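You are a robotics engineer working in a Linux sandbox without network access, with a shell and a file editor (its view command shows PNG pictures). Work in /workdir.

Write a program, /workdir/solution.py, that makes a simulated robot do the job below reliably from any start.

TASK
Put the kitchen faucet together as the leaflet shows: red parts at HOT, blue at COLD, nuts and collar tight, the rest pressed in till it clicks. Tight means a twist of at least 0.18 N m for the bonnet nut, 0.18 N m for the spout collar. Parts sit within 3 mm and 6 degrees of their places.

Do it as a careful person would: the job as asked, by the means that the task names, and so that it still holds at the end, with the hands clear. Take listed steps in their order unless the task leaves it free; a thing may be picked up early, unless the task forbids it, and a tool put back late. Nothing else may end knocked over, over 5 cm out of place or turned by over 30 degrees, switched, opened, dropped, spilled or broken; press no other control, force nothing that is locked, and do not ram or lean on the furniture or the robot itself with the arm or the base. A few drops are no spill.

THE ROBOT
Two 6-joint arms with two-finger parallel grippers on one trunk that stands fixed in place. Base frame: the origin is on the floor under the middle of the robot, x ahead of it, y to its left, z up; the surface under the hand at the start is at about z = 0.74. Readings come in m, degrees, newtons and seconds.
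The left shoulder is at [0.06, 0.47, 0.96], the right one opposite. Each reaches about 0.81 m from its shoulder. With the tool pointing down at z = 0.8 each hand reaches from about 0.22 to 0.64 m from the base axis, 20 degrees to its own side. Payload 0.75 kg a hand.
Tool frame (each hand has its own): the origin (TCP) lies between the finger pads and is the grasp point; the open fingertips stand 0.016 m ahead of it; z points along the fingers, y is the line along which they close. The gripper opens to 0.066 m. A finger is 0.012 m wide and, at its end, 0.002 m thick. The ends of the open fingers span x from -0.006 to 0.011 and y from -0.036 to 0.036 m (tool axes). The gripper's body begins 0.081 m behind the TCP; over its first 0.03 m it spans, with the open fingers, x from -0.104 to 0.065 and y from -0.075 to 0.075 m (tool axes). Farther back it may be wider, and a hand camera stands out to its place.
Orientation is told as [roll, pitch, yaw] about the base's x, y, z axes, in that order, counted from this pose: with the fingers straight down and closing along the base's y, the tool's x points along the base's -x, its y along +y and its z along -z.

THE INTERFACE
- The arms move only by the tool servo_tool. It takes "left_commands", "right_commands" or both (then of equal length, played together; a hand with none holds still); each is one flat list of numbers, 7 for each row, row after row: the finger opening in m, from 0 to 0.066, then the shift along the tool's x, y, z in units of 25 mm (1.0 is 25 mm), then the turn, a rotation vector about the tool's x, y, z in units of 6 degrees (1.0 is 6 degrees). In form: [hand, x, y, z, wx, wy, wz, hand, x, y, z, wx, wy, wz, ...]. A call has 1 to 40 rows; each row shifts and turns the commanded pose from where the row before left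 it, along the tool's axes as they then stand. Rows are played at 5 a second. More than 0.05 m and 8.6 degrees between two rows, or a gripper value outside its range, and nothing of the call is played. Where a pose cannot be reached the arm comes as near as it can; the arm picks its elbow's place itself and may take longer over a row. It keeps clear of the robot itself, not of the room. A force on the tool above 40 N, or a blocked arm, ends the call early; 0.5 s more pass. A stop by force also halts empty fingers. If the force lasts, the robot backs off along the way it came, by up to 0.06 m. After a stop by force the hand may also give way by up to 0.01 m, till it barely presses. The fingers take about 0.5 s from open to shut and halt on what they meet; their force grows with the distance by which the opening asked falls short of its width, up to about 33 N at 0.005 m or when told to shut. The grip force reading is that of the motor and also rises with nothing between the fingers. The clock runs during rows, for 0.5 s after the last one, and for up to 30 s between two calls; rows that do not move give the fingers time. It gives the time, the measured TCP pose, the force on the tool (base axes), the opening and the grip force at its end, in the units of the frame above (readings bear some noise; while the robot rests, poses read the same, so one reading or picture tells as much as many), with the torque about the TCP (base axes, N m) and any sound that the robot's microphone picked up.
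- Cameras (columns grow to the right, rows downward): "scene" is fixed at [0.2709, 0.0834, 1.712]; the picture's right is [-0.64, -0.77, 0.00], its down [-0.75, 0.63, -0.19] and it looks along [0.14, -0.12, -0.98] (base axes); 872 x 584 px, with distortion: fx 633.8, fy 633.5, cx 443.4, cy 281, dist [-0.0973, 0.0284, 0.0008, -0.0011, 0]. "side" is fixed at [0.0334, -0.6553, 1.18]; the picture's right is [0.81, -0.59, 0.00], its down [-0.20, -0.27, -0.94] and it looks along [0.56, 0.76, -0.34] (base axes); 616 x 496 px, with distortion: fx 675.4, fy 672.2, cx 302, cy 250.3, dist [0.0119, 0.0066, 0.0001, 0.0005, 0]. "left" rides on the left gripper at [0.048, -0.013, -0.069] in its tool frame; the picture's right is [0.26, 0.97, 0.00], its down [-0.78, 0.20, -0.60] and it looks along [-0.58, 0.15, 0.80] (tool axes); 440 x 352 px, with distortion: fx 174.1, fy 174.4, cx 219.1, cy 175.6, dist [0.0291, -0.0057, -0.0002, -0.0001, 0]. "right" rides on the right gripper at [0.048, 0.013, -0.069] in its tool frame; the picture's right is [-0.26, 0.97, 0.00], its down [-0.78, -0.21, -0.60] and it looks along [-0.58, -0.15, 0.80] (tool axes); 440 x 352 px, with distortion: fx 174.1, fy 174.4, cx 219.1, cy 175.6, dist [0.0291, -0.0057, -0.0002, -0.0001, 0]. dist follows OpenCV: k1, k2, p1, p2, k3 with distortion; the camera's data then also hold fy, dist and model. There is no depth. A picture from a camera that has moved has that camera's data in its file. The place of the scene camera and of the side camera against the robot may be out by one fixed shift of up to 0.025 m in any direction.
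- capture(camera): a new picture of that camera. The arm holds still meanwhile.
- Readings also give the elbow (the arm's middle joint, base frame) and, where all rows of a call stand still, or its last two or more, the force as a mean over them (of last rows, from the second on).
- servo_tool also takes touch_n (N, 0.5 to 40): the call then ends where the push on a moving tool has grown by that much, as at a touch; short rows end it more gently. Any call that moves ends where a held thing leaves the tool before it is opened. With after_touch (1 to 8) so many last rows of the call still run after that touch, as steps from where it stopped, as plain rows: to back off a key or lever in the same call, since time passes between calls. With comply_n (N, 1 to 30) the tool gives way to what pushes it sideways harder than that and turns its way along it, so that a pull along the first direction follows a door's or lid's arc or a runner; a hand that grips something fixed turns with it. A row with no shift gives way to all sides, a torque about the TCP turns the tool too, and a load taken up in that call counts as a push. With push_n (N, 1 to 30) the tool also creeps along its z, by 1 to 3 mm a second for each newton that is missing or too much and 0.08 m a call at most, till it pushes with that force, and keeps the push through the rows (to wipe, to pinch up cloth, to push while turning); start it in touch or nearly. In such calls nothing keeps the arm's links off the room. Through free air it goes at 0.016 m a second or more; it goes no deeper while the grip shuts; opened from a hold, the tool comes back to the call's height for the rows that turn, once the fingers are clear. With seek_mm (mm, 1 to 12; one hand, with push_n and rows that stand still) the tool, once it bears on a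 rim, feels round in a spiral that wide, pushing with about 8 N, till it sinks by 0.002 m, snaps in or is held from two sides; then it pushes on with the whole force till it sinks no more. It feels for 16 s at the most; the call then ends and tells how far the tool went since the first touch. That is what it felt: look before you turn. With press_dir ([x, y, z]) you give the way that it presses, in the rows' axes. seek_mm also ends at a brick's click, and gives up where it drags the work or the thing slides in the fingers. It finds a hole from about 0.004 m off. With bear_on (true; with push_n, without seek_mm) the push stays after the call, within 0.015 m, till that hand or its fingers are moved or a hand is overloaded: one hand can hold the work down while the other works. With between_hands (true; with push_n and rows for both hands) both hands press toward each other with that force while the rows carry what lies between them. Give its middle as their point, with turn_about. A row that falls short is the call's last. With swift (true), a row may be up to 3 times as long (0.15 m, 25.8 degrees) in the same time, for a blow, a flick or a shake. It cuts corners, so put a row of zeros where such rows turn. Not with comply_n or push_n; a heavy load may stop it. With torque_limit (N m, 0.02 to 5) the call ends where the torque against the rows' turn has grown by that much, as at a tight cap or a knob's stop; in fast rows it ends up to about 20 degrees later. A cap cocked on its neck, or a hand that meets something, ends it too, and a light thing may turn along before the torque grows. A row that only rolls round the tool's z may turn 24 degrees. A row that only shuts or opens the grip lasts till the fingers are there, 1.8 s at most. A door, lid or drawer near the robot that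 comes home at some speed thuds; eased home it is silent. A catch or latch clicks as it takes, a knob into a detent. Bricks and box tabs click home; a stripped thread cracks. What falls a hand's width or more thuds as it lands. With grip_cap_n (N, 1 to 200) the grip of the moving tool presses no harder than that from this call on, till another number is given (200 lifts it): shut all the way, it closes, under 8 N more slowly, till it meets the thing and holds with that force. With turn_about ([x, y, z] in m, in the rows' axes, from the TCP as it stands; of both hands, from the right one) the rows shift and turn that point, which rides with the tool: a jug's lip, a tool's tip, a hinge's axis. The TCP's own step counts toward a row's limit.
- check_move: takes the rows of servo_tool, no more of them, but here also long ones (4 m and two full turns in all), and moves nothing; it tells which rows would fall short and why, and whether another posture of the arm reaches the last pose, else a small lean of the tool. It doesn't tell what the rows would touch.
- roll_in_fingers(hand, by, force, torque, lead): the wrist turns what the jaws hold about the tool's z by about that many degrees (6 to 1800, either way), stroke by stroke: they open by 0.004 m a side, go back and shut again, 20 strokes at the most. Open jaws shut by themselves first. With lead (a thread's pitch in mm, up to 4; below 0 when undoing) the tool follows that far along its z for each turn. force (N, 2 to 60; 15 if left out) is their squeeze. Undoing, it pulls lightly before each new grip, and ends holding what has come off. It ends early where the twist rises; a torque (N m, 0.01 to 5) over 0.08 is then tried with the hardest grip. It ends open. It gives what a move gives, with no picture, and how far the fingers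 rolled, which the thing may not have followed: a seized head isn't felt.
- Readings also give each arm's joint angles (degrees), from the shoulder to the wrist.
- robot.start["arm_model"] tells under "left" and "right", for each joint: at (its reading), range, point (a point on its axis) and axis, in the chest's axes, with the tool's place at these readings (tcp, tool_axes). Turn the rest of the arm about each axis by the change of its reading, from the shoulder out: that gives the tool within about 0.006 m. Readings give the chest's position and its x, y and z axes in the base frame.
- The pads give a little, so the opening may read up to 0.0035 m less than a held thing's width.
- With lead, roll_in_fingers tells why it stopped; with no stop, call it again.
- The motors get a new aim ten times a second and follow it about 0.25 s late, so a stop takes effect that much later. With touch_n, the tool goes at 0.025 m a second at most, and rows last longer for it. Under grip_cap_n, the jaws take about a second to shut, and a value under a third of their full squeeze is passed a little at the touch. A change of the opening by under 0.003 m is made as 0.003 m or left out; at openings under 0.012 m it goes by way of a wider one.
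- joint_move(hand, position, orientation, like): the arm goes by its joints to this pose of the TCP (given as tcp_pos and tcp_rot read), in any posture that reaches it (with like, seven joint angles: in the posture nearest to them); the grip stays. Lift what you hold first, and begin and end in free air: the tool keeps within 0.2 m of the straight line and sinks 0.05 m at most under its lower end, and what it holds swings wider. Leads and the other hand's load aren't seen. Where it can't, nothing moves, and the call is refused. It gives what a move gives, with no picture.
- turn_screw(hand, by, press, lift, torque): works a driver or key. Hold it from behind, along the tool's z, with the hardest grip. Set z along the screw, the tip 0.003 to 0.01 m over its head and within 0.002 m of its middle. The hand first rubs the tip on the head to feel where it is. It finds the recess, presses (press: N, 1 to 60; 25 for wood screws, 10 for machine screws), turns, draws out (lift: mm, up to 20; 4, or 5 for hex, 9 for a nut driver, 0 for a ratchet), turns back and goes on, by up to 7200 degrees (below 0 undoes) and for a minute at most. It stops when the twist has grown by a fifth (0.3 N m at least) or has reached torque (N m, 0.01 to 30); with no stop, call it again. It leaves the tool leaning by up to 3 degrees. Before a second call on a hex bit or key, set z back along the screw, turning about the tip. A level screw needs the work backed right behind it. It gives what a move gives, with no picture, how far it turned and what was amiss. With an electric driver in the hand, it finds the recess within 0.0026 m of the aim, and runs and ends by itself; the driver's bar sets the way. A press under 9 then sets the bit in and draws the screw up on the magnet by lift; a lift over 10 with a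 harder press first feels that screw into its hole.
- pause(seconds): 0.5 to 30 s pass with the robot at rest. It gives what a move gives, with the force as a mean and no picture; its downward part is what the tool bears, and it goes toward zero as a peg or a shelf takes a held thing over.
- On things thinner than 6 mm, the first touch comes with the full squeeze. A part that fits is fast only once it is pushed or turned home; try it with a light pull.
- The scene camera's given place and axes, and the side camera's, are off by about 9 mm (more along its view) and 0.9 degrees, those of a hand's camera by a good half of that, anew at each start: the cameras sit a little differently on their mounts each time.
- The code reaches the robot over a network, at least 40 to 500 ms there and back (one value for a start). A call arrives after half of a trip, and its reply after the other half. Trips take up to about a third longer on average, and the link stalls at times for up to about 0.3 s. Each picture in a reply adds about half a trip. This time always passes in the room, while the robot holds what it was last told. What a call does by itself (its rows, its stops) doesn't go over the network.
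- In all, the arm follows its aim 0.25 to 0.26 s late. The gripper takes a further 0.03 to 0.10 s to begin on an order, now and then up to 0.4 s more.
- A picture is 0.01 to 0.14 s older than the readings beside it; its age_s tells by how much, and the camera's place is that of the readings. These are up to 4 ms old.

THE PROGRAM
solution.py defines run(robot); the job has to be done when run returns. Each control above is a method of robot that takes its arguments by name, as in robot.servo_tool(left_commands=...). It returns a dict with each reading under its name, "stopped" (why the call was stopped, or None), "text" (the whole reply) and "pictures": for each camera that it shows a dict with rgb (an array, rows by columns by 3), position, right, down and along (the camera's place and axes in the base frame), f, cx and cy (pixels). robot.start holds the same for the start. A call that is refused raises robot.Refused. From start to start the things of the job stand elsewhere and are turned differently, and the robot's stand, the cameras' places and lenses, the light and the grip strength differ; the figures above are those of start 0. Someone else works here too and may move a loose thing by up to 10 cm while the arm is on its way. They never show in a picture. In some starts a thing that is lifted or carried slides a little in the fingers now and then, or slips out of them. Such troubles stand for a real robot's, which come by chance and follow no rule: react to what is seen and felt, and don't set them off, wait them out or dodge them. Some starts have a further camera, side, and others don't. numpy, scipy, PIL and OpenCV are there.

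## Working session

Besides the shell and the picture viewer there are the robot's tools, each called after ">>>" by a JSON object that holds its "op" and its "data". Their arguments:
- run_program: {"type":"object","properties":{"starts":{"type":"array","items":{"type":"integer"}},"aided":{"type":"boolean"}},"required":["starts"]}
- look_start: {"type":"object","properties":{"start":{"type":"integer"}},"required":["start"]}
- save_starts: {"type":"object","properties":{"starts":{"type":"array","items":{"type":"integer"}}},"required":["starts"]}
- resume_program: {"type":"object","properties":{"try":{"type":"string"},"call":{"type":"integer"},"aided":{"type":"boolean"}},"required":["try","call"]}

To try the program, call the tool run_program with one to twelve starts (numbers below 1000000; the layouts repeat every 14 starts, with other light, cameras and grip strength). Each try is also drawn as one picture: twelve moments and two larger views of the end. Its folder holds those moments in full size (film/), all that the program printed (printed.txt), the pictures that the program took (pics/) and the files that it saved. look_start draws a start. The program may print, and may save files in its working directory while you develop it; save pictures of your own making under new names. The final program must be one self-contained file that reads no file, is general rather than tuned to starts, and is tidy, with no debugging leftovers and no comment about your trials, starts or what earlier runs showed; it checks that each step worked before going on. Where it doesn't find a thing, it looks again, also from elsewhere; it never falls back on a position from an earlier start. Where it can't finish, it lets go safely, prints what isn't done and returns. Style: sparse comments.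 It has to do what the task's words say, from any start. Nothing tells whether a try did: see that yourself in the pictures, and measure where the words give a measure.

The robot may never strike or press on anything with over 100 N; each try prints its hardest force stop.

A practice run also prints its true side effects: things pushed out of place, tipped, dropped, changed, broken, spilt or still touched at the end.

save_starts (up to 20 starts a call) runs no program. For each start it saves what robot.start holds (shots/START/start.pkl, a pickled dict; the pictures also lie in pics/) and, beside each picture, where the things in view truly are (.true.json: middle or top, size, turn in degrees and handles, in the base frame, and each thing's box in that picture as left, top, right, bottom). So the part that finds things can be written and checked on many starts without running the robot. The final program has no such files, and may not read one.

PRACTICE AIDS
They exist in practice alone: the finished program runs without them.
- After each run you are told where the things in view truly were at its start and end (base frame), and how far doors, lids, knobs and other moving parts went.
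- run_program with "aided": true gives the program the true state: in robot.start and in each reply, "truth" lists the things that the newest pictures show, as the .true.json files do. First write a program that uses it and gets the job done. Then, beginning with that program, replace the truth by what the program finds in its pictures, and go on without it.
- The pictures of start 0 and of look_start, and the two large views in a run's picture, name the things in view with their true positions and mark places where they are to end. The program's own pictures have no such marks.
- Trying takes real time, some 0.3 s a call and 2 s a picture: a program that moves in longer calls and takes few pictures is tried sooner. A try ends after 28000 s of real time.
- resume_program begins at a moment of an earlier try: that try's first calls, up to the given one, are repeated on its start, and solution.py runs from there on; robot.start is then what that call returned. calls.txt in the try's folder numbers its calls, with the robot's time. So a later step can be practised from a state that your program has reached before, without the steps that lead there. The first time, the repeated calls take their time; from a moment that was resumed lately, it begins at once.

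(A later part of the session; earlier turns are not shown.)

```bash
cd /workdir && cat src/f*
```

```text
# ---------------------------------------------------------------- the job

class Recipe:
    """How a part is taken and fitted, in mm: the grip's height over its foot, the fingers' opening and the widths that they
    may close to; the foot's height over the port where it hovers, at the rims it has to pass, at rest and at home.
    The force, in N, is the hardest that it's pressed with."""

    def __init__(self, grip, opening, widths, hover, rims, rest, home, finish, force, leans=(0, 10, 20, 28, 35, 42)):
        self.grip, self.opening, self.hover, self.rest, self.home = np.array([grip, opening, hover, rest, home]) * MM
        self.widths, self.rims = np.array(widths) * MM, np.array(rims) * MM
        self.finish, self.force, self.leans = finish, force, np.array(leans) * DEG

    def holds(self, width):
        return self.widths[0] < width < self.widths[1]

    def grasp(self, azimuth, lean):
        """The tool's pose in the part's frame."""
        return hand_pose(self.grip * UP, azimuth, lean) @ pose(-PAD)

    def seat(self, port):
        return port + (PORT_TOP + self.home) * UP


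RECIPES = {
    BUSHING: Recipe(27, 42, (22.5, 28), 3, [0], -17, -20, "push", 28),
    **dict.fromkeys((RED_CARTRIDGE, BLUE_CARTRIDGE), Recipe(37.5, 38, (12, 17.5), 3, [0], -24, -25, "push", 20)),
    COLLAR: Recipe(16, 56, (35, 42), 12, [9, 0], -5.5, -10.3, "screw", 4),
    NUT: Recipe(11, 54, (32, 38.5), 6, [0], -5, -10, "screw", 4),
    SPOUT: Recipe(85, 45, (14.5, 19), 20, [15], -23, -26, "click", 40, (45, 50, 55)),
    HANDLE: Recipe(25, 42, (19, 34), 34, [31], 17, 14.7, "click", 40),
    **dict.fromkeys((RED_BUTTON, BLUE_BUTTON), Recipe(13.3, 34, (14, 19), 50, [], 46, 42.3, "click", 28))}
STEPS = [(BUSHING, MIDDLE), (RED_CARTRIDGE, HOT), (BLUE_CARTRIDGE, COLD), (COLLAR, MIDDLE), (NUT, HOT), (NUT, COLD),
         (SPOUT, MIDDLE), (HANDLE, HOT), (HANDLE, COLD), (RED_BUTTON, HOT), (BLUE_BUTTON, COLD)]
# The left hand's x, y, z, azimuth and lean; the right hand's are their mirror images.
VIEWS = [(-.13, .11, 1.04, -15, 5), (-.06, .2, 1.03, -90, 0), (-.08, .14, 1.03, 50, 0), (-.21, .17, .94, -10, 0),
         (-.19, .05, .92, -80, 0), (-.17, .04, .93, 30, 0), (-.06, .07, .93, -40, 10), (0, .03, .92, -50, 30)]
PARK, WATCH = (-.25, .3, 1.02, 0, 0), (-.21, .08, 1.08, -20, 15)
ROUND_ABOUT = np.arange(-180, 180, 15) * DEG
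ROLLED_OVER = np.array([-25, -30, -35, -40]) * DEG  # leans that reach under the spout
TIGHT, PITCH = .3, .005 / (1050 * DEG)


def station(arm, x, y, z, azimuth, lean):
    return hand_pose([x, arm.sign * y, z], arm.sign * azimuth * DEG, lean * DEG)


def raised(T, by):
    return pose(by * UP) @ T


def backed(T, by):
    return T @ pose(-by * UP)


def approach(shape, T):
    """The tool's pose before a grasp, with the fingertips over the part."""
    return backed(T, min(shape.height - RECIPES[shape].grip + .026, .05) / -T[2, 2])


def squared(shape, grasp):
    """A grasp with a round part's frame spun so that the fingers point toward its x."""
    return grasp if shape.period else upright(0, -bearing(grasp[:3, 2])) @ grasp


def refit(arm, views, model):
    """Fits the held part anew. Only clear evidence counts for its having swivelled or sunk between the pads."""
    shape, grip = arm.thing.shape, RECIPES[arm.thing.shape].grip
    pads, long = inv(arm.gripped) @ pose(PAD, expm([np.pi / 2, 0, 0])), shape.height > .016
    spin = spread(.01, [.01, .01, .01 if len(views) > 1 else 2])
    cov = lambda deg: adjoint(pads) @ spread([1.5, 1.5, .3], [.6, .6, deg]) @ adjoint(pads).T + spin
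    swivels = pads @ lattice(*[span(.006, .002)] * 2, [0], span(20 * DEG * long, 4 * DEG)) @ inv(pads)
    drops = lattice([0], [0], [0] if shape is SPOUT else np.arange(0, grip - shape.height, -.004), [0])
    fit = Fit(views, model, arm.gripped, cov(.7))
    slid = search(views, model, arm.gripped, cov(3 if long else 1), (swivels[:, None] @ drops).reshape(-1, 4, 4), 5)
    sideways = norm(apply(inv(slid.T) @ arm.gripped, grip * UP)[:2])
    if slid.score > (1.2 + .12 * sideways / MM) * fit.score + 2:
        fit, arm.gripped = slid, slid.T
    arm.held = fit.T


class Descent:
    """A held part that goes straight down toward a pose, with heights counted from there."""

    def __init__(self, arm, T):
        self.arm, self.T = arm, T

    def at(self, z):
        return raised(self.T, z) @ inv(self.arm.held)

    @property
    def foot(self):
        return self.arm.held[:3, 3]

    @property
    def level(self):
        return apply(self.arm.tool, self.foot)[2] - self.T[2, 3]

    def push(self, z, force=0):
        self.arm.move(self.at(z), .004, load=-force * UP, tip=self.foot)

    def enter(self, rim, rest):
        """Takes the foot past a rim, feeling for the hole if it catches."""
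        caught = lambda: self.level > max(rim - .0035, (rim + rest) / 2)
        self.push(max(rim - .005, rest))
        if caught():
            self.push(self.level, 3)
        if caught():
            self.arm.seek()
        return not caught()

    def nestle(self):
        """Feels for a shallow hole, and goes on from the pose in which the part found it."""
        self.arm.seek()
        self.T = raised(self.arm.tool @ self.arm.held, -self.level)

    def press(self, recipe, most):
        """Presses the part on, harder and harder, and tells whether it got to where it should."""
        depth = self.level
        with contextlib.suppress(Trouble):
            for force in range(4, most + 1, 4):
                if self.arm.sounds or recipe.finish == "push" and force > 18 and depth < recipe.home + MM:
                    break
                self.push(min(self.level, recipe.rest), force)
                depth = self.level
            self.push(depth)
        if recipe.finish == "click":
            return bool(self.arm.sounds)
        return depth < (recipe.rest if recipe.finish == "screw" else recipe.home) + .003


class Job:
    def __init__(self, robot):
        self.robot, self.arms, self.room = robot, [Arm(robot, side) for side in ("left", "right")], Room()
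        self.arm, self.done, self.surveys, self.faults = None, 0, 0, (Trouble, robot.Refused)

    def begin(self):
        for arm in self.arms:
            arm.fold()
            arm.jump(arm.inverse(station(arm, *PARK)))
        self.persist("finding the faucet", self.survey)

    def persist(self, name, action, *args):
        """Tries an action anew after each trouble, looking round first if a thing has gone astray."""
        astray = False
        for _ in range(10):
            try:
                if astray or any(t.state == LOST for t in self.room.things):
                    self.survey()
                    astray = False
                return action(*args)
            except self.faults as trouble:
                print(f"{name}: {trouble}")
                astray |= isinstance(trouble, Lost)
                for arm in self.arms:
                    with contextlib.suppress(*self.faults):
                        self.back_out(arm)
        raise Trouble(f"{name}: given up")

    def build(self, shape, port):
        thing = next((t for t in self.room.things if t.shape is shape and t.state == SEATED and t.on(port)), None)
        if not thing:
            for arm in self.arms:
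                if arm.thing and (arm.thing.shape is not shape or arm.thing.toppled or arm.thing.pinch):
                    self.put_aside(arm)
            self.arm = next((arm for arm in self.arms if arm.thing), None) or self.fetch(shape, port)
            thing = self.release(self.arm, port, self.insert(self.arm, port))
        self.finish(thing, port)

    def back_out(self, arm):
        """Gives up a part that has left the fingers, and takes the hand out of a tight spot."""
        if arm.thing and arm.width < SHUT:
            thing, port = arm.thing, STEPS[self.done][1]
            thing.T = arm.tool @ arm.held
            if thing.on(port) and thing.p[2] < PORT_TOP + RECIPES[thing.shape].hover:
                self.release(arm, port)
            else:
                thing.state, arm.thing = LOST, None
        if arm.thing or self.room.gaps(apply(arm.tool, gripper_points(arm.width))).min() < .01:
            arm.failures.append(arm.tool)
            if not arm.thing:
                arm.grip(max(arm.opening, arm.width + .012))
            self.withdraw(arm)

    def withdraw(self, arm, by=.035):
        """Lifts a hand, or draws it back along its fingers if it's empty."""
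        here = arm.tool
        inward = pose(-by / 4 * heading(arm.azimuth(here[:3, 3])))
        goals = [raised(here, by) if arm.thing else backed(here, by), inward @ raised(here, by), raised(here, by / 2)]
        goals.sort(key=lambda goal: self.room.gaps(apply(goal, GRIPPER_BODY)).min() < 0)
        for goal in [goal for goal in goals if arm.inverse(goal) is not None][:1]:
            arm.move(goal, .008, load=0)

    def other(self, arm):
        return self.arms[arm is self.arms[0]]

    def go(self, arm, goal, opening=None):
        path = Roadmap(self.room, arm, arm.reach(goal), max(arm.width, opening or 0), self.other(arm)).find()
        if not path:
            arm.failures.append(goal)
            raise Trouble(f"no free way for the {arm.side} hand to {goal[:3, 3].round(3)}")
        arm.follow(path, opening=opening)

    def park(self, arm):
        if norm(arm.miss(station(arm, *PARK))[:3]) > .04:
            self.go(arm, station(arm, *PARK))

    def travel(self, arm, goal, opening=None):
        self.park(self.other(arm))
        self.go(arm, goal, opening)

    # Looking

    def look(self, arm):
        pic = arm.look()
        arm.register(pic, self.room.faucet)
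        return pic

    def overhead(self):
        """The scene camera's picture, placed by the faucet in it, or None."""
        pic = Picture(self.robot.capture(camera="scene")["pictures"]["scene"])
        pic.T = pose(np.mean([arm.errors[:3] for arm in self.arms], 0)) @ self.arms[0].base @ pic.T
        fit = find_faucet(pic, self.room.faucet, spread(20, 1.2))
        if fit:
            pic.T = inv(fit.T) @ pic.T
            return pic

    def tour(self, arm, change):
        """Calibrates an arm on the faucet in a round of views, and returns their pictures."""
        pics = []
        for goal in [station(arm, *(view + change)) for view in VIEWS]:
            if (arm.sightings or goal[2, 3] > 1) and self.room.strain(arm, [goal], gripper_points(OPEN + .02)) < 5:
                self.travel(arm, goal, None if arm.thing else OPEN)
                if not arm.finger_fit:
                    arm.find_fingers()
                pics.append(self.look(arm))
        if len(arm.sightings) < 3 or not arm.finger_fit:
            raise Trouble(f"the {arm.side} camera hasn't made out the faucet and its own fingers")
        for pic in reversed(pics):
            arm.register(pic, self.room.faucet)
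        arm.calibrate()
        for pic in pics:
            pic.T = arm.camera_jacobian(pic.q)[0]
        return pics

    def survey(self):
        """Finds the loose things, each time from slightly different views, and from some more if one is missing."""
        pics = []
        for _ in range(2):
            turn, self.surveys = 2.4 * self.surveys, self.surveys + 1
            for arm in self.arms:
                pics += self.tour(arm, np.r_[.02 * heading(turn), 15 * np.sin(turn), 0] * (turn > 0))
            if self.room.take_stock(pics):
                break

    def examine(self, thing):
        """Tells by close views from several sides how a thing lies that may have toppled."""
        pics, T = [], thing.place
        for lean, arm, turn in itertools.product((15, 35), sorted(self.arms, key=lambda a: -a.sign * thing.p[1]), (-70, 0, 70)):
            goal = backed(hand_pose(T[:3, 3], arm.azimuth(thing.p) + turn * DEG, lean * DEG), .085)
            if len(pics) < 3 and self.room.strain(arm, [goal], gripper_points(OPEN + .02)) < 8:
                self.travel(arm, goal, OPEN)
                pics.append(self.look(arm))
        if pics:
            fit, stance = self.room.likeliest(pics, thing.shape, T[:3, 3], thing)
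            if fit.quality < .28:
                raise thing.lost()
            thing.lay(fit.T, stance)
        thing.doubtful = False

    def locate(self, arm, thing, wide=False):
        """Looks at a loose thing from close by. Tells whether it stands about as it was thought to."""
        pic, stance, T = self.look(arm), thing.stance, thing.place
        fits = [fit_upright([pic], stance, T)]
        if wide and thing.shape is not SPOUT and not thing.toppled:
            fits += [fit for fit, _ in sweep([pic], stance, T[:2, 3] + VICINITY, T[2, 3], 3)]
        fit = max(fits, key=lambda f: f.score * (1.4 if f is fits[0] else not self.room.taken(thing.shape, f.T, thing)))
        if fit.quality < (.22 if thing.toppled else .3):
            raise thing.lost()
        yaw = yaw_of(inv(T) @ fit.T)
        turn = wrap(yaw, stance.period) if stance.period else 0
        thing.lay(fit.T @ upright(0, turn - yaw), stance)
        return norm((fit.T - T)[:3, 3]) < .008 and abs(turn) < 12 * DEG

    def inspect(self, arm, watcher=None):
        """Measures how the part sits in the fingers, and where the faucet is. The spout's turn takes views from afar."""
        shape, pic = arm.thing.shape, arm.look()
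        if arm.width < SHUT:
            raise Trouble("it has left the fingers")
        behind = copy.deepcopy(pic)
        for hull in shape.hulls():
            behind.cover(apply(inv(arm.eye) @ arm.held, hull), 5)
        arm.register(behind, self.room.faucet)
        bare = shape is SPOUT and not (watcher and (arm.tool @ arm.held)[2, 3] < PORT_TOP)
        views, model = [(pic, arm.eye)], BARE_SPOUT if bare else STANCES[shape][0] if arm.thing.toppled else shape
        if watcher:
            views += [(far, inv(arm.tool) @ far.T) for far in (self.look(watcher), self.overhead()) if far]
            moves = lattice([0], span(.004, .002), span(.006, .003), span(12 * DEG, 1.5 * DEG))
            turned = search(views[1:], model, arm.held, spread(2, [1.5, 1.5, 4]), moves, 12)
            arm.gripped = arm.gripped @ upright(0, yaw_of(inv(arm.gripped) @ turned.T))
        refit(arm, views, model)
        if bare:
            slip = pose(SPOUT.slip(pic, inv(arm.eye) @ arm.held) * UP)
            arm.held, arm.gripped = arm.held @ slip, arm.gripped @ slip

    def check(self, arm, thing, port):
        """Tells how far over its home a part is seen to sit on a port, or None if it isn't there."""
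        pic, recipe, crossed = self.look(arm), RECIPES[thing.shape], thing.shape is HANDLE
        model, cov = RAISED_HANDLE if crossed else thing.shape, spread([.4, .4, 3], [.5, .5, 4 if thing.shape.period else .01])
        moves = lattice([0], [0], np.arange(-.002, recipe.hover - recipe.home, .001), span(6 * DEG * crossed, 3 * DEG))
        homes = [upright(recipe.seat(port), thing.yaw + turn) for turn in span(45 * DEG * crossed, 15 * DEG)]
< truncated lines 313-388 >
...best of some grasps for moving a thing to a free place, and the plan."""
        best = np.inf, None
        for strain, arm, grasp in sorted(options, key=first):
            if strain < best[0]:
                there, *where = self.resting_place(arm, thing, grasp)
                best = min(best, (strain + there, (arm, grasp, *where)), key=first)
        return best

    def righting(self, thing):
        """A plan to lay a toppled thing nearer to upright or, failing that, to turn it to where this is easier."""
        leans = [lean for lean in span(170, 10) if thing.shape is not HANDLE or abs(abs(lean) - 90) >= 30]
        return self.best_move(thing, [self.grasp(arm, thing, lean * DEG) for arm in self.arms for lean in leans])[1]

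    def rescue(self, thing):
        """A plan to get a thing out of a tight spot, by any grip across it with fingers that barely clear it."""
        P, best = apply(thing.T, thing.shape.points), (np.inf, None, None)
        middle, turns = apply(thing.T, thing.shape.height / 2 * UP), [upright(0, a) @ pose(-PAD) for a in span(90, 15) * DEG]
        for thing.pinch in (.024, .03, .038, .048):
            options = []
            for arm, turn, lean in itertools.product(self.arms, span(70, 35) * DEG, np.radians((0, 15, 30, 45))):
                goals = [hand_pose(middle, arm.azimuth(middle) + turn, lean) @ T for T in turns]
                goals = [T for T in goals if .002 < thing.pinch / 2 - abs((P - middle) @ T[:3, 1]).max() < .008]
                if goals:
                    strain, grasp = self.easiest_grasp(arm, thing, goals)
                    options.append((strain, arm, grasp))
            best = min(best, (*self.best_move(thing, sorted(options, key=first)[:4]), thing.pinch), key=first)
        thing.pinch = best[2]
        return best[1]

    # Handling

    def choose(self, shape, port):
        loose = [t for t in self.room.things if t.shape is shape and t.state == LOOSE]
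        if not loose:
            raise Lost(f"no {shape.name} in sight")
        return max(loose, key=lambda t: t.on(port) + t.p[1] * port[1])

    def stage(self, shape, port, later=()):
        """Moves a part across the table till a hand that can fit it can also take it."""
        for _ in range(8):
            thing = self.choose(shape, port)
            thing.pinch = None
            if thing.doubtful:
                self.examine(thing)
            if thing.toppled:
                plan = self.righting(thing) or self.rescue(thing)
            else:
                plan = shape is not SPOUT and self.relay(thing, RECIPES[shape].seat(port), later)
            if not plan:
                break
            arm, grasp, spot, stance = plan
            if self.pick(arm, thing, grasp):
                self.set_down(arm, spot, stance)
        return thing

    def fetch(self, shape, port):
        """Gets a part into a hand. What the spout will bar the way to is moved beforehand."""
        if shape is SPOUT:
            for step in STEPS[self.done + 1:]:
                self.stage(*step, [Thing(SPOUT, upright(RECIPES[SPOUT].seat(port)))])
        for _ in range(4):
            thing = self.stage(shape, port)
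            _, arm, grasp = self.plan(thing, RECIPES[shape].seat(port))
            if not arm:
                raise Lost(f"the {shape.name} is out of reach")
            if self.pick(arm, thing, grasp):
                return arm
        raise Lost(f"couldn't get hold of the {shape.name}")

    def pick(self, arm, thing, grasp):
        """Takes a thing, unless it turns out to stand elsewhere."""
        shape, recipe = thing.shape, RECIPES[thing.shape]
        goal = lambda back=0.: backed(thing.T @ grasp, back)
        self.travel(arm, approach(shape, goal()), thing.opening)
        if not self.locate(arm, thing, True):
            return False
        for back, pace in ((.016, .012), (0, .006)):
            arm.move(goal(back), pace)
            arm.settle(goal(back), within=(.8 if back == 0 else 2) * MM)
            self.locate(arm, thing)
        arm.settle(goal(), within=MM, tries=2)
        with contextlib.suppress(Trouble):
            arm.grip(0, grip_cap_n=7)
        arm.grip(0, grip_cap_n=200)
        if not thing.fills(arm.width):
            arm.failures.append(goal())
            self.let_go(arm, recipe)
            raise thing.lost()
        arm.thing, arm.held, thing.state = thing, inv(arm.tool) @ thing.T, HELD
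        arm.held[1, 3] -= apply(arm.held @ grasp, PAD)[1]
        arm.gripped = arm.held
        self.draw_out(arm, thing)
        start = arm.tool
        for lift in (.02, .04, .062)[:3 if shape is SPOUT else 2]:
            arm.move(raised(start, lift), .008, load=0)
        self.inspect(arm)
        if shape is SPOUT and (arm.tool @ arm.held)[2, 3] < thing.p[2] + .035:
            arm.move(raised(arm.tool, thing.p[2] - (arm.tool @ arm.held)[2, 3]), .008, load=0)
            thing.state = LOOSE
            self.let_go(arm, recipe)
            return False
        return True

    def draw_out(self, arm, thing):
        """Slides a thing that has just been gripped from under the slab's edge."""
        middle = thing.place[:3, 3]
        edge = np.r_[np.clip(middle[:2], *SLAB_BOX[:, :2]), middle[2]]
        if middle[2] < SLAB - .02 and norm(middle - edge) > 0:
            away = (middle - edge) / norm(middle - edge)
            depth = .004 + ((edge - apply(thing.T, thing.shape.points)) @ away).max()
            if depth > 0:
                arm.move(pose(depth * away + 2 * MM * UP) @ arm.tool, .006, load=0)

    def let_go(self, arm, recipe):
        arm.grip(recipe.opening)
        arm.thing = None
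        self.withdraw(arm, .03)

    def set_down(self, arm, spot, stance):
        thing = arm.thing
        if thing.toppled or stance.tilt:
            arm.held = arm.gripped = inv(squared(thing.shape, inv(arm.held)))
        if self.berth(arm, thing, inv(arm.held), spot, stance)[1] is None:
            _, spot, stance = self.resting_place(arm, thing, inv(arm.held))
        yaw = self.berth(arm, thing, inv(arm.held), spot, stance)[1]
        if yaw is None:
            raise Trouble(f"no room to put the {thing.shape.name} down")
        down = Descent(arm, upright(spot, yaw) @ stance.rest)
        self.travel(arm, down.at(.03))
        self.inspect(arm)
        for z in (.008, .002):
            arm.move(down.at(z), .006)
            arm.settle(down.at(z), down.foot)
        down.push(-.002)
        T = arm.tool @ arm.held @ inv(stance.rest)
        thing.state, thing.doubtful, thing.pinch = LOOSE, bool(thing.toppled or thing.pinch or stance.tilt), None
        thing.lay(upright([*T[:2, 3], TABLE], yaw_of(T)), stance)
        self.let_go(arm, RECIPES[thing.shape])

    def put_aside(self, arm):
        self.set_down(arm, *self.resting_place(arm, arm.thing, inv(arm.held))[1:])

    def release(self, arm, port, home=False):
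        """Leaves the held part on a port."""
        thing, T = arm.thing, arm.tool @ arm.held
        thing.lay(upright(port + T[2, 3] * UP, yaw_of(T)), thing.shape)
        thing.state, thing.home = SEATED, home
        self.let_go(arm, RECIPES[thing.shape])
        return thing

    def finish(self, thing, port):
        """Tightens or presses a part that needs it and makes sure, if need be from a second view, that it's home."""
        recipe = RECIPES[thing.shape]
        if recipe.finish == "screw":
            self.screw(thing, port)
        elif recipe.finish == "click" and not thing.home and thing.shape is not SPOUT:
            self.check(self.arm, thing, port)
            thing.home = thing.skew < 4 * DEG and self.tamp(thing, port)
        arm, rises = self.arm, []
        for back in (0, .03, .06):
            if back:
                self.go(arm, pose([-back / 2, 0, back / 2]) @ arm.tool)
            rise = self.check(arm, thing, port)
            if rise is not None and rise < .0028 and thing.skew < 6 * DEG and (thing.home or recipe.finish != "click"):
                thing.T, thing.state = upright(recipe.seat(port), thing.yaw), FITTED
                return
            rises += [] if rise is None else [rise]
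        if not rises:
            raise thing.lost()
        thing.state = SEATED if recipe.finish == "screw" else LOOSE
        raise Trouble(f"the {thing.shape.name} isn't home")

    def insert(self, arm, port):
        """Seats the held part on a port, and tells whether it could also be pressed home."""
        shape, recipe = arm.thing.shape, RECIPES[arm.thing.shape]
        strain, yaw = self.berth(arm, arm.thing, inv(arm.held), recipe.seat(port))
        if strain == np.inf:
            self.put_aside(arm)
            raise Trouble(f"the {shape.name} sits askew in the fingers")
        mouth, watcher = upright(port + PORT_TOP * UP, yaw), self.other(arm) if shape is SPOUT else None
        self.travel(arm, Descent(arm, mouth).at(self.room.top(port) - PORT_TOP + .018))
        if watcher:
            self.go(watcher, station(watcher, *WATCH), OPEN)
        for attempt in range(4):
            down = Descent(arm, mouth)
            self.align(down, recipe.hover, watcher)
            arm.sounds.clear()
            if all(down.enter(rim, recipe.rest) for rim in recipe.rims):
                down.push(recipe.rest)
                if watcher:
                    self.align(down, recipe.rest, watcher)
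                if not len(recipe.rims) and not down.press(recipe, 8):
                    down.nestle()
                home = down.press(recipe, recipe.force)
                if home or not recipe.holds(arm.width) or attempt and down.level < recipe.rest + MM:
                    return home
            down.push(down.level)
            down.push(recipe.hover + .003)
        if shape in STANCES:
            thing = arm.thing
            self.put_aside(arm)
            thing.doubtful = True
        raise Trouble(f"the {shape.name} won't go in")

    def tamp(self, thing, port):
        """Presses a seated part home with the fingertips, which stand as they did when they let it go."""
        arm, recipe = self.arm, RECIPES[thing.shape]
        up, tips = arm.held[:3, 2], finger_section(0, 1, 0) * [1, 0, 1]
        arm.held = pose(tips[(tips @ up).argmin()] - thing.shape.height * up, arm.held[:3, :3])
        down = Descent(arm, upright(port + PORT_TOP * UP, thing.yaw))
        self.travel(arm, down.at(recipe.rest + .015), .008)
        self.look(arm)
        arm.move(down.at(recipe.rest + .004), .004)
        arm.settle(down.at(recipe.rest + .004), down.foot)
        arm.sounds.clear()
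        home = down.press(recipe, 36)
        down.push(recipe.rest + .005)
        self.let_go(arm, recipe)
        return home

    def align(self, down, z, watcher):
        arm = down.arm
        for i in range(4):
            self.inspect(arm, watcher)
            miss = arm.miss(down.at(z), down.foot)
            if i and norm(miss[:2]) < (.5 + .3 * i) * MM and abs(miss[2]) < 2 * MM and norm(miss[3:]) < 1.5 * DEG:
                return
            if norm(miss[:3]) > 4 * MM or norm(miss[3:]) > 3 * DEG:
                arm.move(down.at(z), .005)
            arm.settle(down.at(z), down.foot, .5 * MM)

    def strokes(self, thing, port):
        """The arm, the lean and the azimuths for the longest easy stroke round a port."""
        recipe, options = RECIPES[thing.shape], []
        home, body = pose(recipe.seat(port)), gripper_points(recipe.opening)
        for arm, lean in itertools.product(self.arms, recipe.leans):
            azimuths = arm.azimuth(port) + np.arange(60, -61, -10) * DEG
            grasps = [home @ recipe.grasp(a, lean) for a in azimuths]
            strains = np.array([self.room.strain(arm, [T, backed(T, .03)], body, thing) for T in grasps])
            for i, j in itertools.combinations(range(len(azimuths)), 2):
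                if j > i + 1:
                    stroke = np.linspace(azimuths[i], azimuths[j], (j - i + 3) // 2)
                    options.append((strains[i:j + 1].max() ** 1.5 + 20 / (j - i), arm, lean, stroke))
        strain, *best = min(options, key=first)
        if strain == np.inf:
            raise Trouble(f"no room to turn the {thing.shape.name}")
        return best

    def screw(self, thing, port):
        """Turns a nut down stroke by stroke, till it has twice held out against the grip."""
        recipe = RECIPES[thing.shape]
        arm, lean, azimuths = self.strokes(thing, port)
        at = lambda azimuth: pose(thing.p) @ recipe.grasp(azimuth, lean)
        steps = lambda a, b: np.linspace(a, b, 2 + int(abs(b - a) / (7.5 * DEG)))[1:]
        arc = lambda a, b: [q for q in (arm.inverse(at(x)) for x in steps(a, b)) if q is not None]
        self.arm, turned, tight, twists = arm, 0., 0, []
        thing.T = upright(port + np.clip(thing.p[2], PORT_TOP + recipe.home, PORT_TOP + recipe.rest) * UP)
        self.travel(arm, backed(at(azimuths[0]), .03), recipe.opening)
        arm.move(at(azimuths[0]), .01)
        self.look(arm)
        while tight < 2:
            if turned > 2000 * DEG:
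                raise Trouble(f"the {thing.shape.name} doesn't get tight")
            arm.settle(at(azimuths[0]), within=1.2 * MM, tries=2)
            arm.grip(0, grip_cap_n=21 if turned < 1300 * DEG else 200)
            if not recipe.holds(arm.width):
                arm.grip(recipe.opening)
                self.withdraw(arm)
                if self.check(arm, thing, port) is None:
                    raise thing.lost()
                raise Trouble(f"the fingers missed the {thing.shape.name}")
            for a, b in zip(azimuths, azimuths[1:]):
                arm.follow(arc(a, b), load=-3 * UP * (turned < 200 * DEG))
                twists.append(arm.torque[2])
                turned += a - b
                tight += int(np.clip((twists[-1] - np.clip(np.median(twists), .08, .2)) / TIGHT, 0, 2))
                thing.T[2, 3] = max(thing.p[2] - PITCH * (a - b), PORT_TOP + recipe.home)
                if tight >= 2:
                    break
            arm.follow(arc(a, b)[-1:], load=0, opening=recipe.opening, rest=3)
            if tight < 2:
                arm.follow(arc(b, azimuths[0]))
        self.withdraw(arm, .03)

    def leave(self):
        """Puts down what a hand still holds and takes the hands clear."""
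        for arm in self.arms * 3:
            try:
                if arm.thing:
                    self.put_aside(arm)
                self.park(arm)
            except self.faults as trouble:
                print(trouble)
                with contextlib.suppress(*self.faults):
                    self.back_out(arm)


def run(robot):
    job = Job(robot)
    try:
        job.begin()
        for step in STEPS:
            job.persist(step[0].name, job.build, *step)
            job.done += 1
    except job.faults as trouble:
        print(trouble)
    job.leave()
    left = [shape.name for shape, _ in STEPS[job.done:]]
    print("Not fitted: " + ", ".join(left) if left else "The faucet is together.")
```

```bash
cd /workdir && sed -n 308,392p src/f_job.py
```

```text
        """Tells how far over its home a part is seen to sit on a port, or None if it isn't there."""
        pic, recipe, crossed = self.look(arm), RECIPES[thing.shape], thing.shape is HANDLE
        model, cov = RAISED_HANDLE if crossed else thing.shape, spread([.4, .4, 3], [.5, .5, 4 if thing.shape.period else .01])
        moves = lattice([0], [0], np.arange(-.002, recipe.hover - recipe.home, .001), span(6 * DEG * crossed, 3 * DEG))
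        homes = [upright(recipe.seat(port), thing.yaw + turn) for turn in span(45 * DEG * crossed, 15 * DEG)]
        fit = max((search([(pic, pic.T)], model, home, cov, moves) for home in homes), key=lambda f: f.score)
        if fit.quality > .33:
            thing.T = fit.T @ upright(0, -np.pi / 2 * round(yaw_of(inv(thing.T) @ fit.T) / (np.pi / 2)))
            return fit.T[2, 3] - recipe.seat(port)[2]

    # Planning

    def berth(self, arm, thing, grasp, foot, stance=None):
        """The strain and the yaw of the easiest way to set a part on a port or, in some stance, on the table.

        A lying part is left across the arm's reach, where a roll of the wrist can right it."""
        yaws = np.arange(0, 2 * np.pi, thing.shape.period) if thing.shape.period and not stance else ROUND_ABOUT
        if stance and stance.tilt:
            yaws = yaws[abs(np.cos(yaws - arm.azimuth(foot))) < .5]
        ends = [(yaw, upright(foot, yaw) @ (stance or thing.shape).rest @ grasp) for yaw in yaws]
        return self.room.easiest(arm, thing, [(yaw, [T, raised(T, .05), backed(T, .03)]) for yaw, T in ends])

    def grasp(self, arm, thing, lean):
        """The strain and the pose of the easiest grasp at a lean."""
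        shape, recipe = thing.shape, RECIPES[thing.shape]
        azimuths = np.radians((75, 90) if shape is SPOUT else (45, 135, 225, 315)) if shape.period else ROUND_ABOUT
        goals = [thing.T @ recipe.grasp(azimuth, lean) for azimuth in azimuths]
        strain, grasp = self.easiest_grasp(arm, thing, goals)
        return strain + 4 * (lean < 0), arm, grasp

    def easiest_grasp(self, arm, thing, goals):
        """The least strain among tool poses round a thing, and that pose in the thing's frame."""
        pads = apply(goals[0], PAD)
        lift = max(0, self.room.floor(thing.place[:3, 3]) + .009 - pads[2]) * thing.toppled
        goals = [raised(T, lift) for T in goals if T[2, 2] < -.4]
        return self.room.easiest(arm, thing, [(inv(thing.T) @ T, [T, approach(thing.shape, T), raised(T, .04)]) for T in goals])

    def plan(self, thing, foot, stance=None):
        """The strain, the arm and the grasp with which a thing is best taken to a port, or to the table."""
        best = np.inf, None, None
        for leans in (RECIPES[thing.shape].leans, ROLLED_OVER)[:2 if stance else 1]:
            options = [self.grasp(arm, thing, lean) for arm in self.arms for lean in leans if best[0] > 7]
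            for strain, arm, grasp in sorted(options, key=first):
                if strain < best[0]:
                    best = min(best, (strain + self.berth(arm, thing, grasp, foot, stance)[0], arm, grasp), key=first)
        return best

    def effort(self, thing, T, home, later):
        """The strain of taking a thing home from a pose, with some further things in the way."""
        before = self.room.things, thing.T
        self.room.things, thing.T = self.room.things + later, T
        strain = self.plan(thing, home)[0]
        self.room.things, thing.T = before
        return strain

    def relay(self, thing, home, later=()):
        """A plan to stand a thing where it's easier to take, if that's worth it."""
        best, plan = self.effort(thing, thing.T, home, list(later)), None
        for spot in self.room.clearings(thing, home[1]):
            if best < 7:
                break
            there, arm, grasp = self.plan(thing, spot, thing.shape)
            if there + 3 < best:
                T = upright(spot, self.berth(arm, thing, grasp, spot, thing.shape)[1])
                strain = there + 2 + self.effort(thing, T, home, list(later))
                if strain < best:
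                    best, plan = strain, (arm, grasp, spot, thing.shape)
        return plan if best < np.inf or later else self.rescue(thing)

    def resting_place(self, arm, thing, grasp):
        """The strain, the place and the stance for putting a thing down, as upright as the grasp allows."""
        best, grasp = (np.inf, thing.p, thing.shape), squared(thing.shape, grasp)
        for stance in dict.fromkeys([*STANCES.get(thing.shape, []), *BRINKS.get(thing.shape, []), thing.stance]):
            for spot in self.room.clearings(thing, arm.sign * .1)[:4] if 20 * stance.tilt < best[0] else []:
                idle = stance is thing.stance and stance.tilt and norm((spot - thing.p)[:2]) < .03
                strain = 20 * (stance.tilt + idle) + self.berth(arm, thing, grasp, spot, stance)[0]
                best = min(best, (strain, spot, stance), key=first)
        return best

    def best_move(self, thing, options):
        """The strain of the best of some grasps for moving a thing to a free place, and the plan."""
        best = np.inf, None
        for strain, arm, grasp in sorted(options, key=first):
            if strain < best[0]:
                there, *where = self.resting_place(arm, thing, grasp)
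```

```bash
cd /workdir && cat src/e_room.py
```

```text
# ---------------------------------------------------------------- the work area

LOOSE, HELD, SEATED, FITTED, LOST = range(5)
VICINITY = np.array([[-.03], [.03]])
CELLS = np.stack(np.meshgrid(*(np.arange(a, b, .004) for a, b in zip(*BENCH)), 0, indexing="ij"), -1)[:, :, 0]
JOLTS = np.array([twist(v) for v in np.random.default_rng(0).multivariate_normal(np.zeros(6), spread(3, 10), 1000)])


class Thing:
    def __init__(self, shape, T, stance=None):
        self.shape, self.state, self.home, self.doubtful, self.pinch = shape, LOOSE, False, False, None
        self.lay(T, stance or shape)

    def lay(self, T, stance):
        self.T = T @ stance.rest
        self.toppled = self.shape in STANCES and tilt_of(self.T) > 6 * DEG
        self.stance = stance if self.toppled else self.shape

    @property
    def place(self):
        return self.T @ inv(self.stance.rest)

    @property
    def opening(self):
        """How far the fingers open for it: no more than the pinch, if it's being got out of a tight spot."""
        return self.pinch or min(RECIPES[self.shape].opening + .01 * self.toppled, .056)

    def fills(self, width):
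        return .006 < width < self.pinch - .002 if self.pinch else RECIPES[self.shape].holds(width)

    @property
    def p(self):
        return self.T[:3, 3]

    @property
    def yaw(self):
        return yaw_of(self.T)

    @property
    def skew(self):
        """How far a handle is from square."""
        return abs(wrap(self.yaw, np.pi / 2)) * (self.shape is HANDLE)

    def on(self, port):
        return norm((self.p - port)[:2]) < .008 and self.p[2] > SLAB

    def lost(self):
        """The thing still counts as being in the way till stock is taken anew."""
        self.state = LOST
        return Lost(f"the {self.shape.name} isn't in its place")


class Room:
    """What stands where, in the faucet's frame."""

    def __init__(self):
        self.things, self.missed, self.bare = [], [], 0 * CELLS

    def faucet(self, eye):
        """The edges of the faucet as far as it's built."""
        fitted = [(t.shape, t.T, apply(inv(t.T), eye)) for t in self.things if t.state == FITTED and t.shape is not SPOUT]
        edges = joined([faucet_body(eye)] + [placed(T, shape(near)) for shape, T, near in fitted])
        seen = np.ones(len(edges[0]), bool)
        for shape, T, near in fitted:
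            seen &= ~shape.hides(apply(inv(T), edges[0]), near)
        return [e[seen] for e in edges]

    def top(self, port):
        """The height of what's built on a port."""
        return max([PORT_TOP] + [t.p[2] + t.shape.height for t in self.things if t.state == FITTED and t.on(port)])

    def gaps(self, P, skip=None):
        """The distance of each point from the furniture, the faucet and the things, but for the table."""
        leaflet = np.c_[.11 + .4 * (P[:, 2] - TABLE) - P[:, 0], abs(P[:, 1] - .07) - .26, P[:, 2] - 1.02]
        body = [box_distance(P, *SLAB_BOX), box_distance(P, *DECK_BOX)]
        body += [cylinder_distance(P - centre, outer, 0, PORT_TOP) for centre, outer, _ in PORTS]
        gaps = np.min([outside(leaflet), outside(SHELF - P[:, :2]), np.maximum(np.min(body, 0), -box_distance(P, *TUNNEL))], 0)
        for thing in self.things:
            near = abs(P - thing.p).max(1) < (.3 if thing.shape.period > np.pi else .11)
            if thing is not skip and thing.state != HELD and near.any():
                gaps[near] = np.minimum(gaps[near], thing.shape.distance(apply(inv(thing.T), P[near])))
        return gaps

    def strain(self, arm, poses, body, skip=None, bound=np.inf):
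        """How awkward and how cramped the worst of some poses of a hand is. From the bound on it counts as endless."""
        worst, q = 0., None
        for T in poses:
            q = arm.inverse(T, q) if T[2, 2] < -.4 else None
            if q is None or not arm.allows(q, 1):
                return np.inf
            bends = max(0, 66 * DEG - q[2]), q[3], q[5], np.pi - tilt_of(T)
            strain = norm(np.degrees(bends) / [15, 60, 100, 40]) ** 2
            strain += 4 * sum(norm(untwist(inv(T) @ bad) / np.repeat([.04, 12 * DEG], 3)) < 1 for bad in arm.failures)
            if strain < bound:
                P = arm.outline(q, body)
                behind = np.minimum(norm(P - T[:3, 3], axis=1), .15)
                gap = (np.minimum(self.gaps(P + 4 * MM * UP, skip), P[:, 2] + 5 * MM - TABLE) - .03 * behind).min()
                strain += (max(0, .012 - gap) / .004) ** 2 if gap > -.002 else np.inf
            if strain >= bound:
                return np.inf
            worst = max(worst, strain)
        return worst

    def easiest(self, arm, thing, options):
        """The least strain, and its choice, among pairs of a choice and the poses that a hand takes for it round a thing."""
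        facing = lambda T: np.cos(bearing(T[:3, 2] - .4 * T[:3, 0]) - arm.azimuth(T[:3, 3]))
        best, body = (np.inf, None), gripper_points(thing.opening)
        for choice, poses in sorted((o for o in options if facing(o[1][0]) > -.25), key=lambda o: -facing(o[1][0])):
            best = min(best, (self.strain(arm, poses, body, thing, best[0]), choice), key=first)
        return best

    def clearings(self, thing, side):
        """Free places on the table between the arms, some way apart, the best first. Side is a y to tend to."""
        spots = grid((-.22, -.14, TABLE), (-.1, .14, TABLE), .015)[::2]
        free = np.min([self.gaps(spots + z * UP, thing) for z in (.01, .03)], 0)
        merit = np.minimum(free, .06) - norm(spots[:, :2] - [-.17, side / 2], axis=1) / 8
        return [T[:3, 3] for T in peaks(np.array([pose(p) for p in spots]), merit, 6, .04)]

    def blocks(self):
        """The pose and the box of each thing with a level top."""
        boards = [(t.T, t.shape.box) for t in self.things if isinstance(t.shape, Board)]
        return [(np.eye(4), SLAB_BOX), (np.eye(4), DECK_BOX)] + boards

    def floor(self, P):
        """The height of the table, or of the top of a block, under points."""
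        over = lambda T, box: (abs(apply(inv(T), P)) < box[1])[..., :2].all(-1)
        return np.max([np.where(over(T, box), T[2, 3] + box[1, 2], TABLE) for T, box in self.blocks()], 0)

    def holes(self, shape):
        """The poses of a part in the hole that it comes in."""
        board, hole = HOLES.get(shape, (None, None))
        return [upright([*apply(t.T, hole)[:2], TABLE + hole[2]], t.yaw) for t in self.things if t.shape is board]

    def haunts(self, pics, shape, count):
        """Fits of an upright shape, each with its stance, in the likeliest places first."""
        yield from ranked([(fit_upright(pics, shape, T), shape) for T in self.holes(shape)], .33)
        if shape in ZONES:
            yield from ranked(sweep(pics, shape, ZONES[shape], TABLE, count), .38)
        area, z = (ZONES[SPOUT_BOARD], TABLE + HOLES[SPOUT][1][2]) if shape is SPOUT else (BENCH, TABLE)
        yield from ranked(sweep(pics, shape, area, z, count), .38)

    def aerial(self, pics):
        """The colours of the bench against the table's: for each cell, the median of the pictures that show it."""
        floor, layers = self.floor(CELLS), []
        P = CELLS + (floor + .008)[..., None] * UP
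        for pic in pics:
            hidden = [behind_box(apply(inv(T), P), apply(inv(T), pic.T[:3, 3]), *box) for T, box in self.blocks()]
            seen = pic.sees(P) & ~np.any(hidden, 0)
            colours = np.log(pic.sample(pic.pixels(apply(inv(pic.T), P))) + 10)
            layers.append(np.ma.array(colours - np.median(colours[seen & (floor == TABLE)], 0), mask=np.dstack([~seen] * 3)))
        return np.ma.median(np.ma.stack(layers), 0).filled(0)

    def strays(self, pics, shape):
        """Rated fits of a part that has gone astray: where it was last, where its colour has turned up, and upright anywhere."""
        now, before = (view @ TINTS.get(shape, (-1, 0, 1)) for view in (self.aerial(pics), self.bare))
        news = gaussian_filter(now - np.maximum(before, median_filter(now, 19)), shape.radius / .009) * self.vacant(.005)
        misses = [t.place[:3, 3] for t in self.missed if t.shape is shape]
        leads = [T[:3, 3] for T in peaks(np.array([pose(p) for p in CELLS.reshape(-1, 3)]), news.ravel(), 3, .03)]
        for fit, stance in [*(self.likeliest(pics, shape, p) for p in leads + misses[-1:]), *self.haunts(pics, shape, 5)]:
            apart = lambda P: norm((P - fit.T[:3, 3])[..., :2], axis=-1)
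            merit = fit.quality + news[apart(CELLS) < .016].max(initial=0) - .1 * sum(apart(p) < .02 for p in misses)
            if merit > .35:
                yield merit, Thing(shape, fit.T, stance)

    def vacant(self, margin):
        """Tells which cells lie off all the small parts."""
        parts = [(t.place[:2, 3], t.shape.points[:, 0].max()) for t in self.things if t.shape in STANCES and t.state != HELD]
        return np.all([norm(CELLS[..., :2] - p, axis=2) > radius + margin for p, radius in parts], 0)

    def count(self, shape):
        return sum(t.shape is shape for t in self.things)

    def take_stock(self, pics):
        """Finds the loose things anew in pictures, and tells whether all are there."""
        before = self.things
        self.missed += [t for t in before if t.state == LOST]
        self.things = [t for t in before if t.state == HELD or t.state != LOST and any(map(t.on, (HOT, MIDDLE, COLD)))]
        sure = [t for t in before if t.state != LOST and not (t.state == LOOSE and (t.doubtful or t.toppled))]
        for shape, count in STOCK.items():
            watched, fits = bool(before) and shape in STANCES, self.haunts(pics, shape, count + 4)
            expected = sum(t.shape is shape for t in sure) if watched else count
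            while self.count(shape) < expected and (found := next(fits, None)):
                thing = Thing(shape, found[0].T)
                thing.doubtful = watched and not any(t.shape is shape and norm(t.p - thing.p) < .008 for t in sure)
                self.things += [thing] * (not self.taken(shape, thing.place))
        strays = [found for shape in STANCES if self.count(shape) < STOCK[shape] for found in self.strays(pics, shape)]
        for _, thing in sorted(strays, key=first, reverse=True):
            thing.doubtful = True
            if self.count(thing.shape) < STOCK[thing.shape] and not self.taken(thing.shape, thing.place):
                self.things.append(thing)
        if not before:
            self.bare = self.aerial(pics) * self.vacant(.02)[..., None]
        return len(self.things) == sum(STOCK.values())

    def taken(self, shape, T, skip=None):
        """Tells whether another part stands in that place, or a block lies over it."""
        parts = [t for t in self.things if t is not skip and t.state != HELD and isinstance(t.shape, Part)]
        near = any(norm((t.place - T)[:2, 3]) < .02 for t in parts)
        return isinstance(shape, Part) and (near or T[2, 3] < TABLE + MM < self.floor(T[:3, 3]))

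    def lodged(self, pics, shape, stance, place):
        """The likeliest poses of a stance near a place, each let down onto what lies under it."""
        shifts, poses, scores = lattice(*[span(.024, .004)] * 2, [0], [0]), [], []
        for yaw in np.arange(0, stance.period or 1e-3, 15 * DEG):
            T = shifts @ upright(place * [1, 1, 0], yaw)
            P = apply(upright(0, yaw) @ stance.rest, shape.points) + T[:, None, :3, 3]
            floor, level = self.floor(P), self.floor(T[:, None, :3, 3])
            T[:, 2, 3] = (np.where(floor < level + .025, floor, level) - P[..., 2]).max(1)
            middle = T[len(T) // 2]
            poses.append(T)
            scores.append(sum(evidence(pic, inv(pic.T) @ middle, stance, inv(middle) @ T, 1.5, 64) for pic in pics))
        return peaks(np.concatenate(poses), np.concatenate(scores), 2 + (stance in STANCES[shape]), .012)

    def likeliest(self, pics, shape, place, skip=None):
        """The best fit of a part near a place, and its stance. It takes clearer evidence to have it lean or sink in."""
        place = np.r_[place[:2], self.floor(place) + .01]
        pics = sorted(pics, key=lambda pic: norm(pic.T[:3, 3] - place) - pic.sees(place))[:4]
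        fits = [(1, fit_upright(pics, shape, T), shape) for T in self.holes(shape) if norm(T[:2, 3] - place[:2]) < .04]
        for stance in STANCES[shape] + LEANINGS[shape]:
            for T in self.lodged(pics, shape, stance, place):
                fit = fit_upright(pics, stance, T)
                for trust, fit in [(.83, loosened(pics, fit, stance))] + [(1, fit)] * (stance in STANCES[shape]):
                    P = apply(fit.T @ stance.rest, shape.points)
                    sunk = min(self.gaps(P, skip).min(), P[:, 2].min() - TABLE) < -2.5 * MM
                    fits.append((trust * (.8 if sunk else 1) * (not self.taken(shape, fit.T, skip)), fit, stance))
        alone = lambda fit, stance: sum(Fit([(pic, pic.T)], stance, fit.T, spread(1, .5), (2, 1.5, 1.5)).score for pic in pics)
        fits = sorted(fits, key=lambda f: -f[0] * f[1].score)[:8]
        return max(fits, key=lambda f: f[0] * alone(*f[1:]))[1:]


def ranked(fits, quality):
    fits = [(fit, stance) for fit, stance in fits if fit.quality > quality]
    return sorted(fits, key=lambda f: -f[0].quality * f[0].support / (f[0].support + 20))


def views_of(pics, T):
    return [(pic, pic.T) for pic in pics if norm(pic.T[:3, 3] - T[:3, 3]) < .45]


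def fit_upright(pics, stance, T):
    """Fits a thing that rests on something level."""
    play = 1 if stance is SPOUT or stance.tilt else .3
    cov = spread([3, 3, 1 if stance.tilt else .3], [play, play, 8 if stance.period else .01])
    return Fit(views_of(pics, T), stance, T, cov)


def loosened(pics, fit, stance):
    """Fits a part anew that may lean on something, from the likeliest of many small jolts."""
    middle, views = stance.rest @ pose(stance.height / 2 * UP), views_of(pics, fit.T)
    cov, moves = adjoint(middle) @ spread(2, 5) @ adjoint(middle).T, middle @ JOLTS @ inv(middle)
    for _ in range(2 * bool(views)):
        fit = search(views, stance, fit.T, cov, moves, 1, 2, (4, 3, 2, 1.5, 1.5), 100)
    return fit


def sweep(pics, stance, area, z, count):
    """The likeliest fits of a stance in an area, each paired with it. Boards and the spout come in roughly square."""
    step = 6 * DEG if stance.period > np.pi and not stance.tilt else 15 * DEG
    yaws = span(36 * DEG, step) if step < 15 * DEG else np.arange(0, stance.period or step, step)
    return [(fit_upright(pics, stance, T), stance) for T in scan(pics, stance, *area, z, yaws, count)]


class Roadmap:
    """Finds a way between two postures of an arm that keeps clear of everything."""

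    LEVERS = np.array([.6, .55, .45, .22, .22, .12])

    def __init__(self, room, arm, end, opening, other):
        self.room, self.arm, self.other, self.nodes = room, arm, inv(other.tool), [arm.q, end]
        self.body = gripper_points(opening)
        if arm.thing:
            self.body = np.r_[self.body, apply(arm.held, arm.thing.shape.points)]
        self.ends = [(P, self.gaps(P)) for P in (arm.outline(q, self.body) for q in self.nodes)]
        self.edges = {}

    def gaps(self, P):
        hand = box_distance(apply(self.other, P), GRIPPER_BODY.min(0), [*GRIPPER_BODY.max(0)[:2], .016])
        return np.minimum(np.minimum(self.room.gaps(P), hand), P[:, 2] - TABLE)

    def toll(self, postures):
        """The price of being near things in each posture. What is near at an end needs only draw away."""
        P = np.array([self.arm.outline(q, self.body) for q in postures])
        gaps = self.gaps(P.reshape(-1, 3)).reshape(P.shape[:2])
        enough = np.minimum(*(gap - MM + .2 * norm(P - Q, axis=2) for Q, gap in self.ends))
        lack = lambda margin: np.maximum(np.minimum(enough, margin) - gaps, 0).max(1)
        return np.where(lack(.006) > 0, np.inf, (lack(.03) / .008) ** 2)

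    def price(self, a, b):
        length = norm((b - a) * self.LEVERS)
        for n in (3, int(length / .012) + 1):
            postures = a + (np.arange(n)[:, None] + .5) / n * (b - a)
            tolls = self.toll(postures)
            if tolls.max() == np.inf or not all(map(self.arm.allows, postures[n // 6::n // 3 + 1])):
                return np.inf
        return .03 + length * (1 + tolls.mean()) + .05 * tolls.max()

    def grow(self, count, random):
        """Adds postures round and between the ends, mostly over and in front of them."""
        a, b = (self.arm.forward(q)[0][:3, 3] for q in self.nodes[:2])
        for _ in range(count):
            shares = np.clip(random.uniform(-.7, 1.7) + random.normal(0, 1, 3) * random.integers(2), 0, 1)
            q, far = self.nodes[0] + shares.mean() * (self.nodes[1] - self.nodes[0]), random.uniform(.02, .15)
            shift = random.normal([-.4, .2 * self.arm.sign, .5], .6) * far
            turn = random.normal(0, 1, 3) * [1.2, 1.2, 3] * far * random.integers(2)
            q = self.arm.inverse(pose(a + shares * (b - a) + shift, expm(turn) @ self.arm.forward(q)[0][:3, :3]), q)
            if q is not None and self.arm.allows(q, .5) and self.toll([q])[0] < 6:
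                self.nodes.append(q)

    def cheapest(self, among, caution, patience):
        """The cheapest chain among some nodes. An edge is only priced once a promising chain uses it."""
        nodes, best = np.array(self.nodes)[among], (np.inf, [])
        lengths, tolls = norm((nodes[:, None] - nodes) * self.LEVERS, axis=2), self.toll(nodes)
        prices = .03 + lengths * (1 + caution * lengths + (tolls[:, None] + tolls) / 2)
        for _ in range(patience):
            totals, before = dijkstra(prices, indices=0, return_predecessors=True)
            if totals[1] >= best[0]:
                break
            chain = [1]
            while chain[0]:
                chain.insert(0, before[chain[0]])
            for i, j in zip(chain, chain[1:]):
                if (among[i], among[j]) not in self.edges:
                    self.edges[among[i], among[j]] = self.price(nodes[i], nodes[j])
                prices[i, j] = self.edges[among[i], among[j]]
                if prices[i, j] == np.inf:
                    break
            best = min(best, (prices[chain[:-1], chain[1:]].sum(), [among[i] for i in chain]))
        return best

    def find(self):
        """Joint angles along the way, closer together where it's tight."""
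        random, length = np.random.default_rng(len(self.arm.sightings)), norm((self.nodes[1] - self.nodes[0]) * self.LEVERS)
        best = self.cheapest([0, 1], 0, 1)
        for count, fair in ((80, 1.3), (120, 2.5), (250, np.inf)):
            if best[0] >= fair * (length + .05):
                self.grow(count, random)
                chain = self.cheapest(list(range(len(self.nodes))), 6, count)[1]
                best = min(best, self.cheapest([0, 1, *chain[1:-1]], 0, 30))
        legs = [(self.nodes[i], self.nodes[j]) for i, j in zip(best[1], best[1][1:])]
        paces = [.035 / np.sqrt(1 + min(self.toll(np.linspace(a, b, 7)).max(), 8)) for a, b in legs]
        return [q for (a, b), pace in zip(legs, paces) for q in self.arm.swing(a, b, pace)[0]]
```

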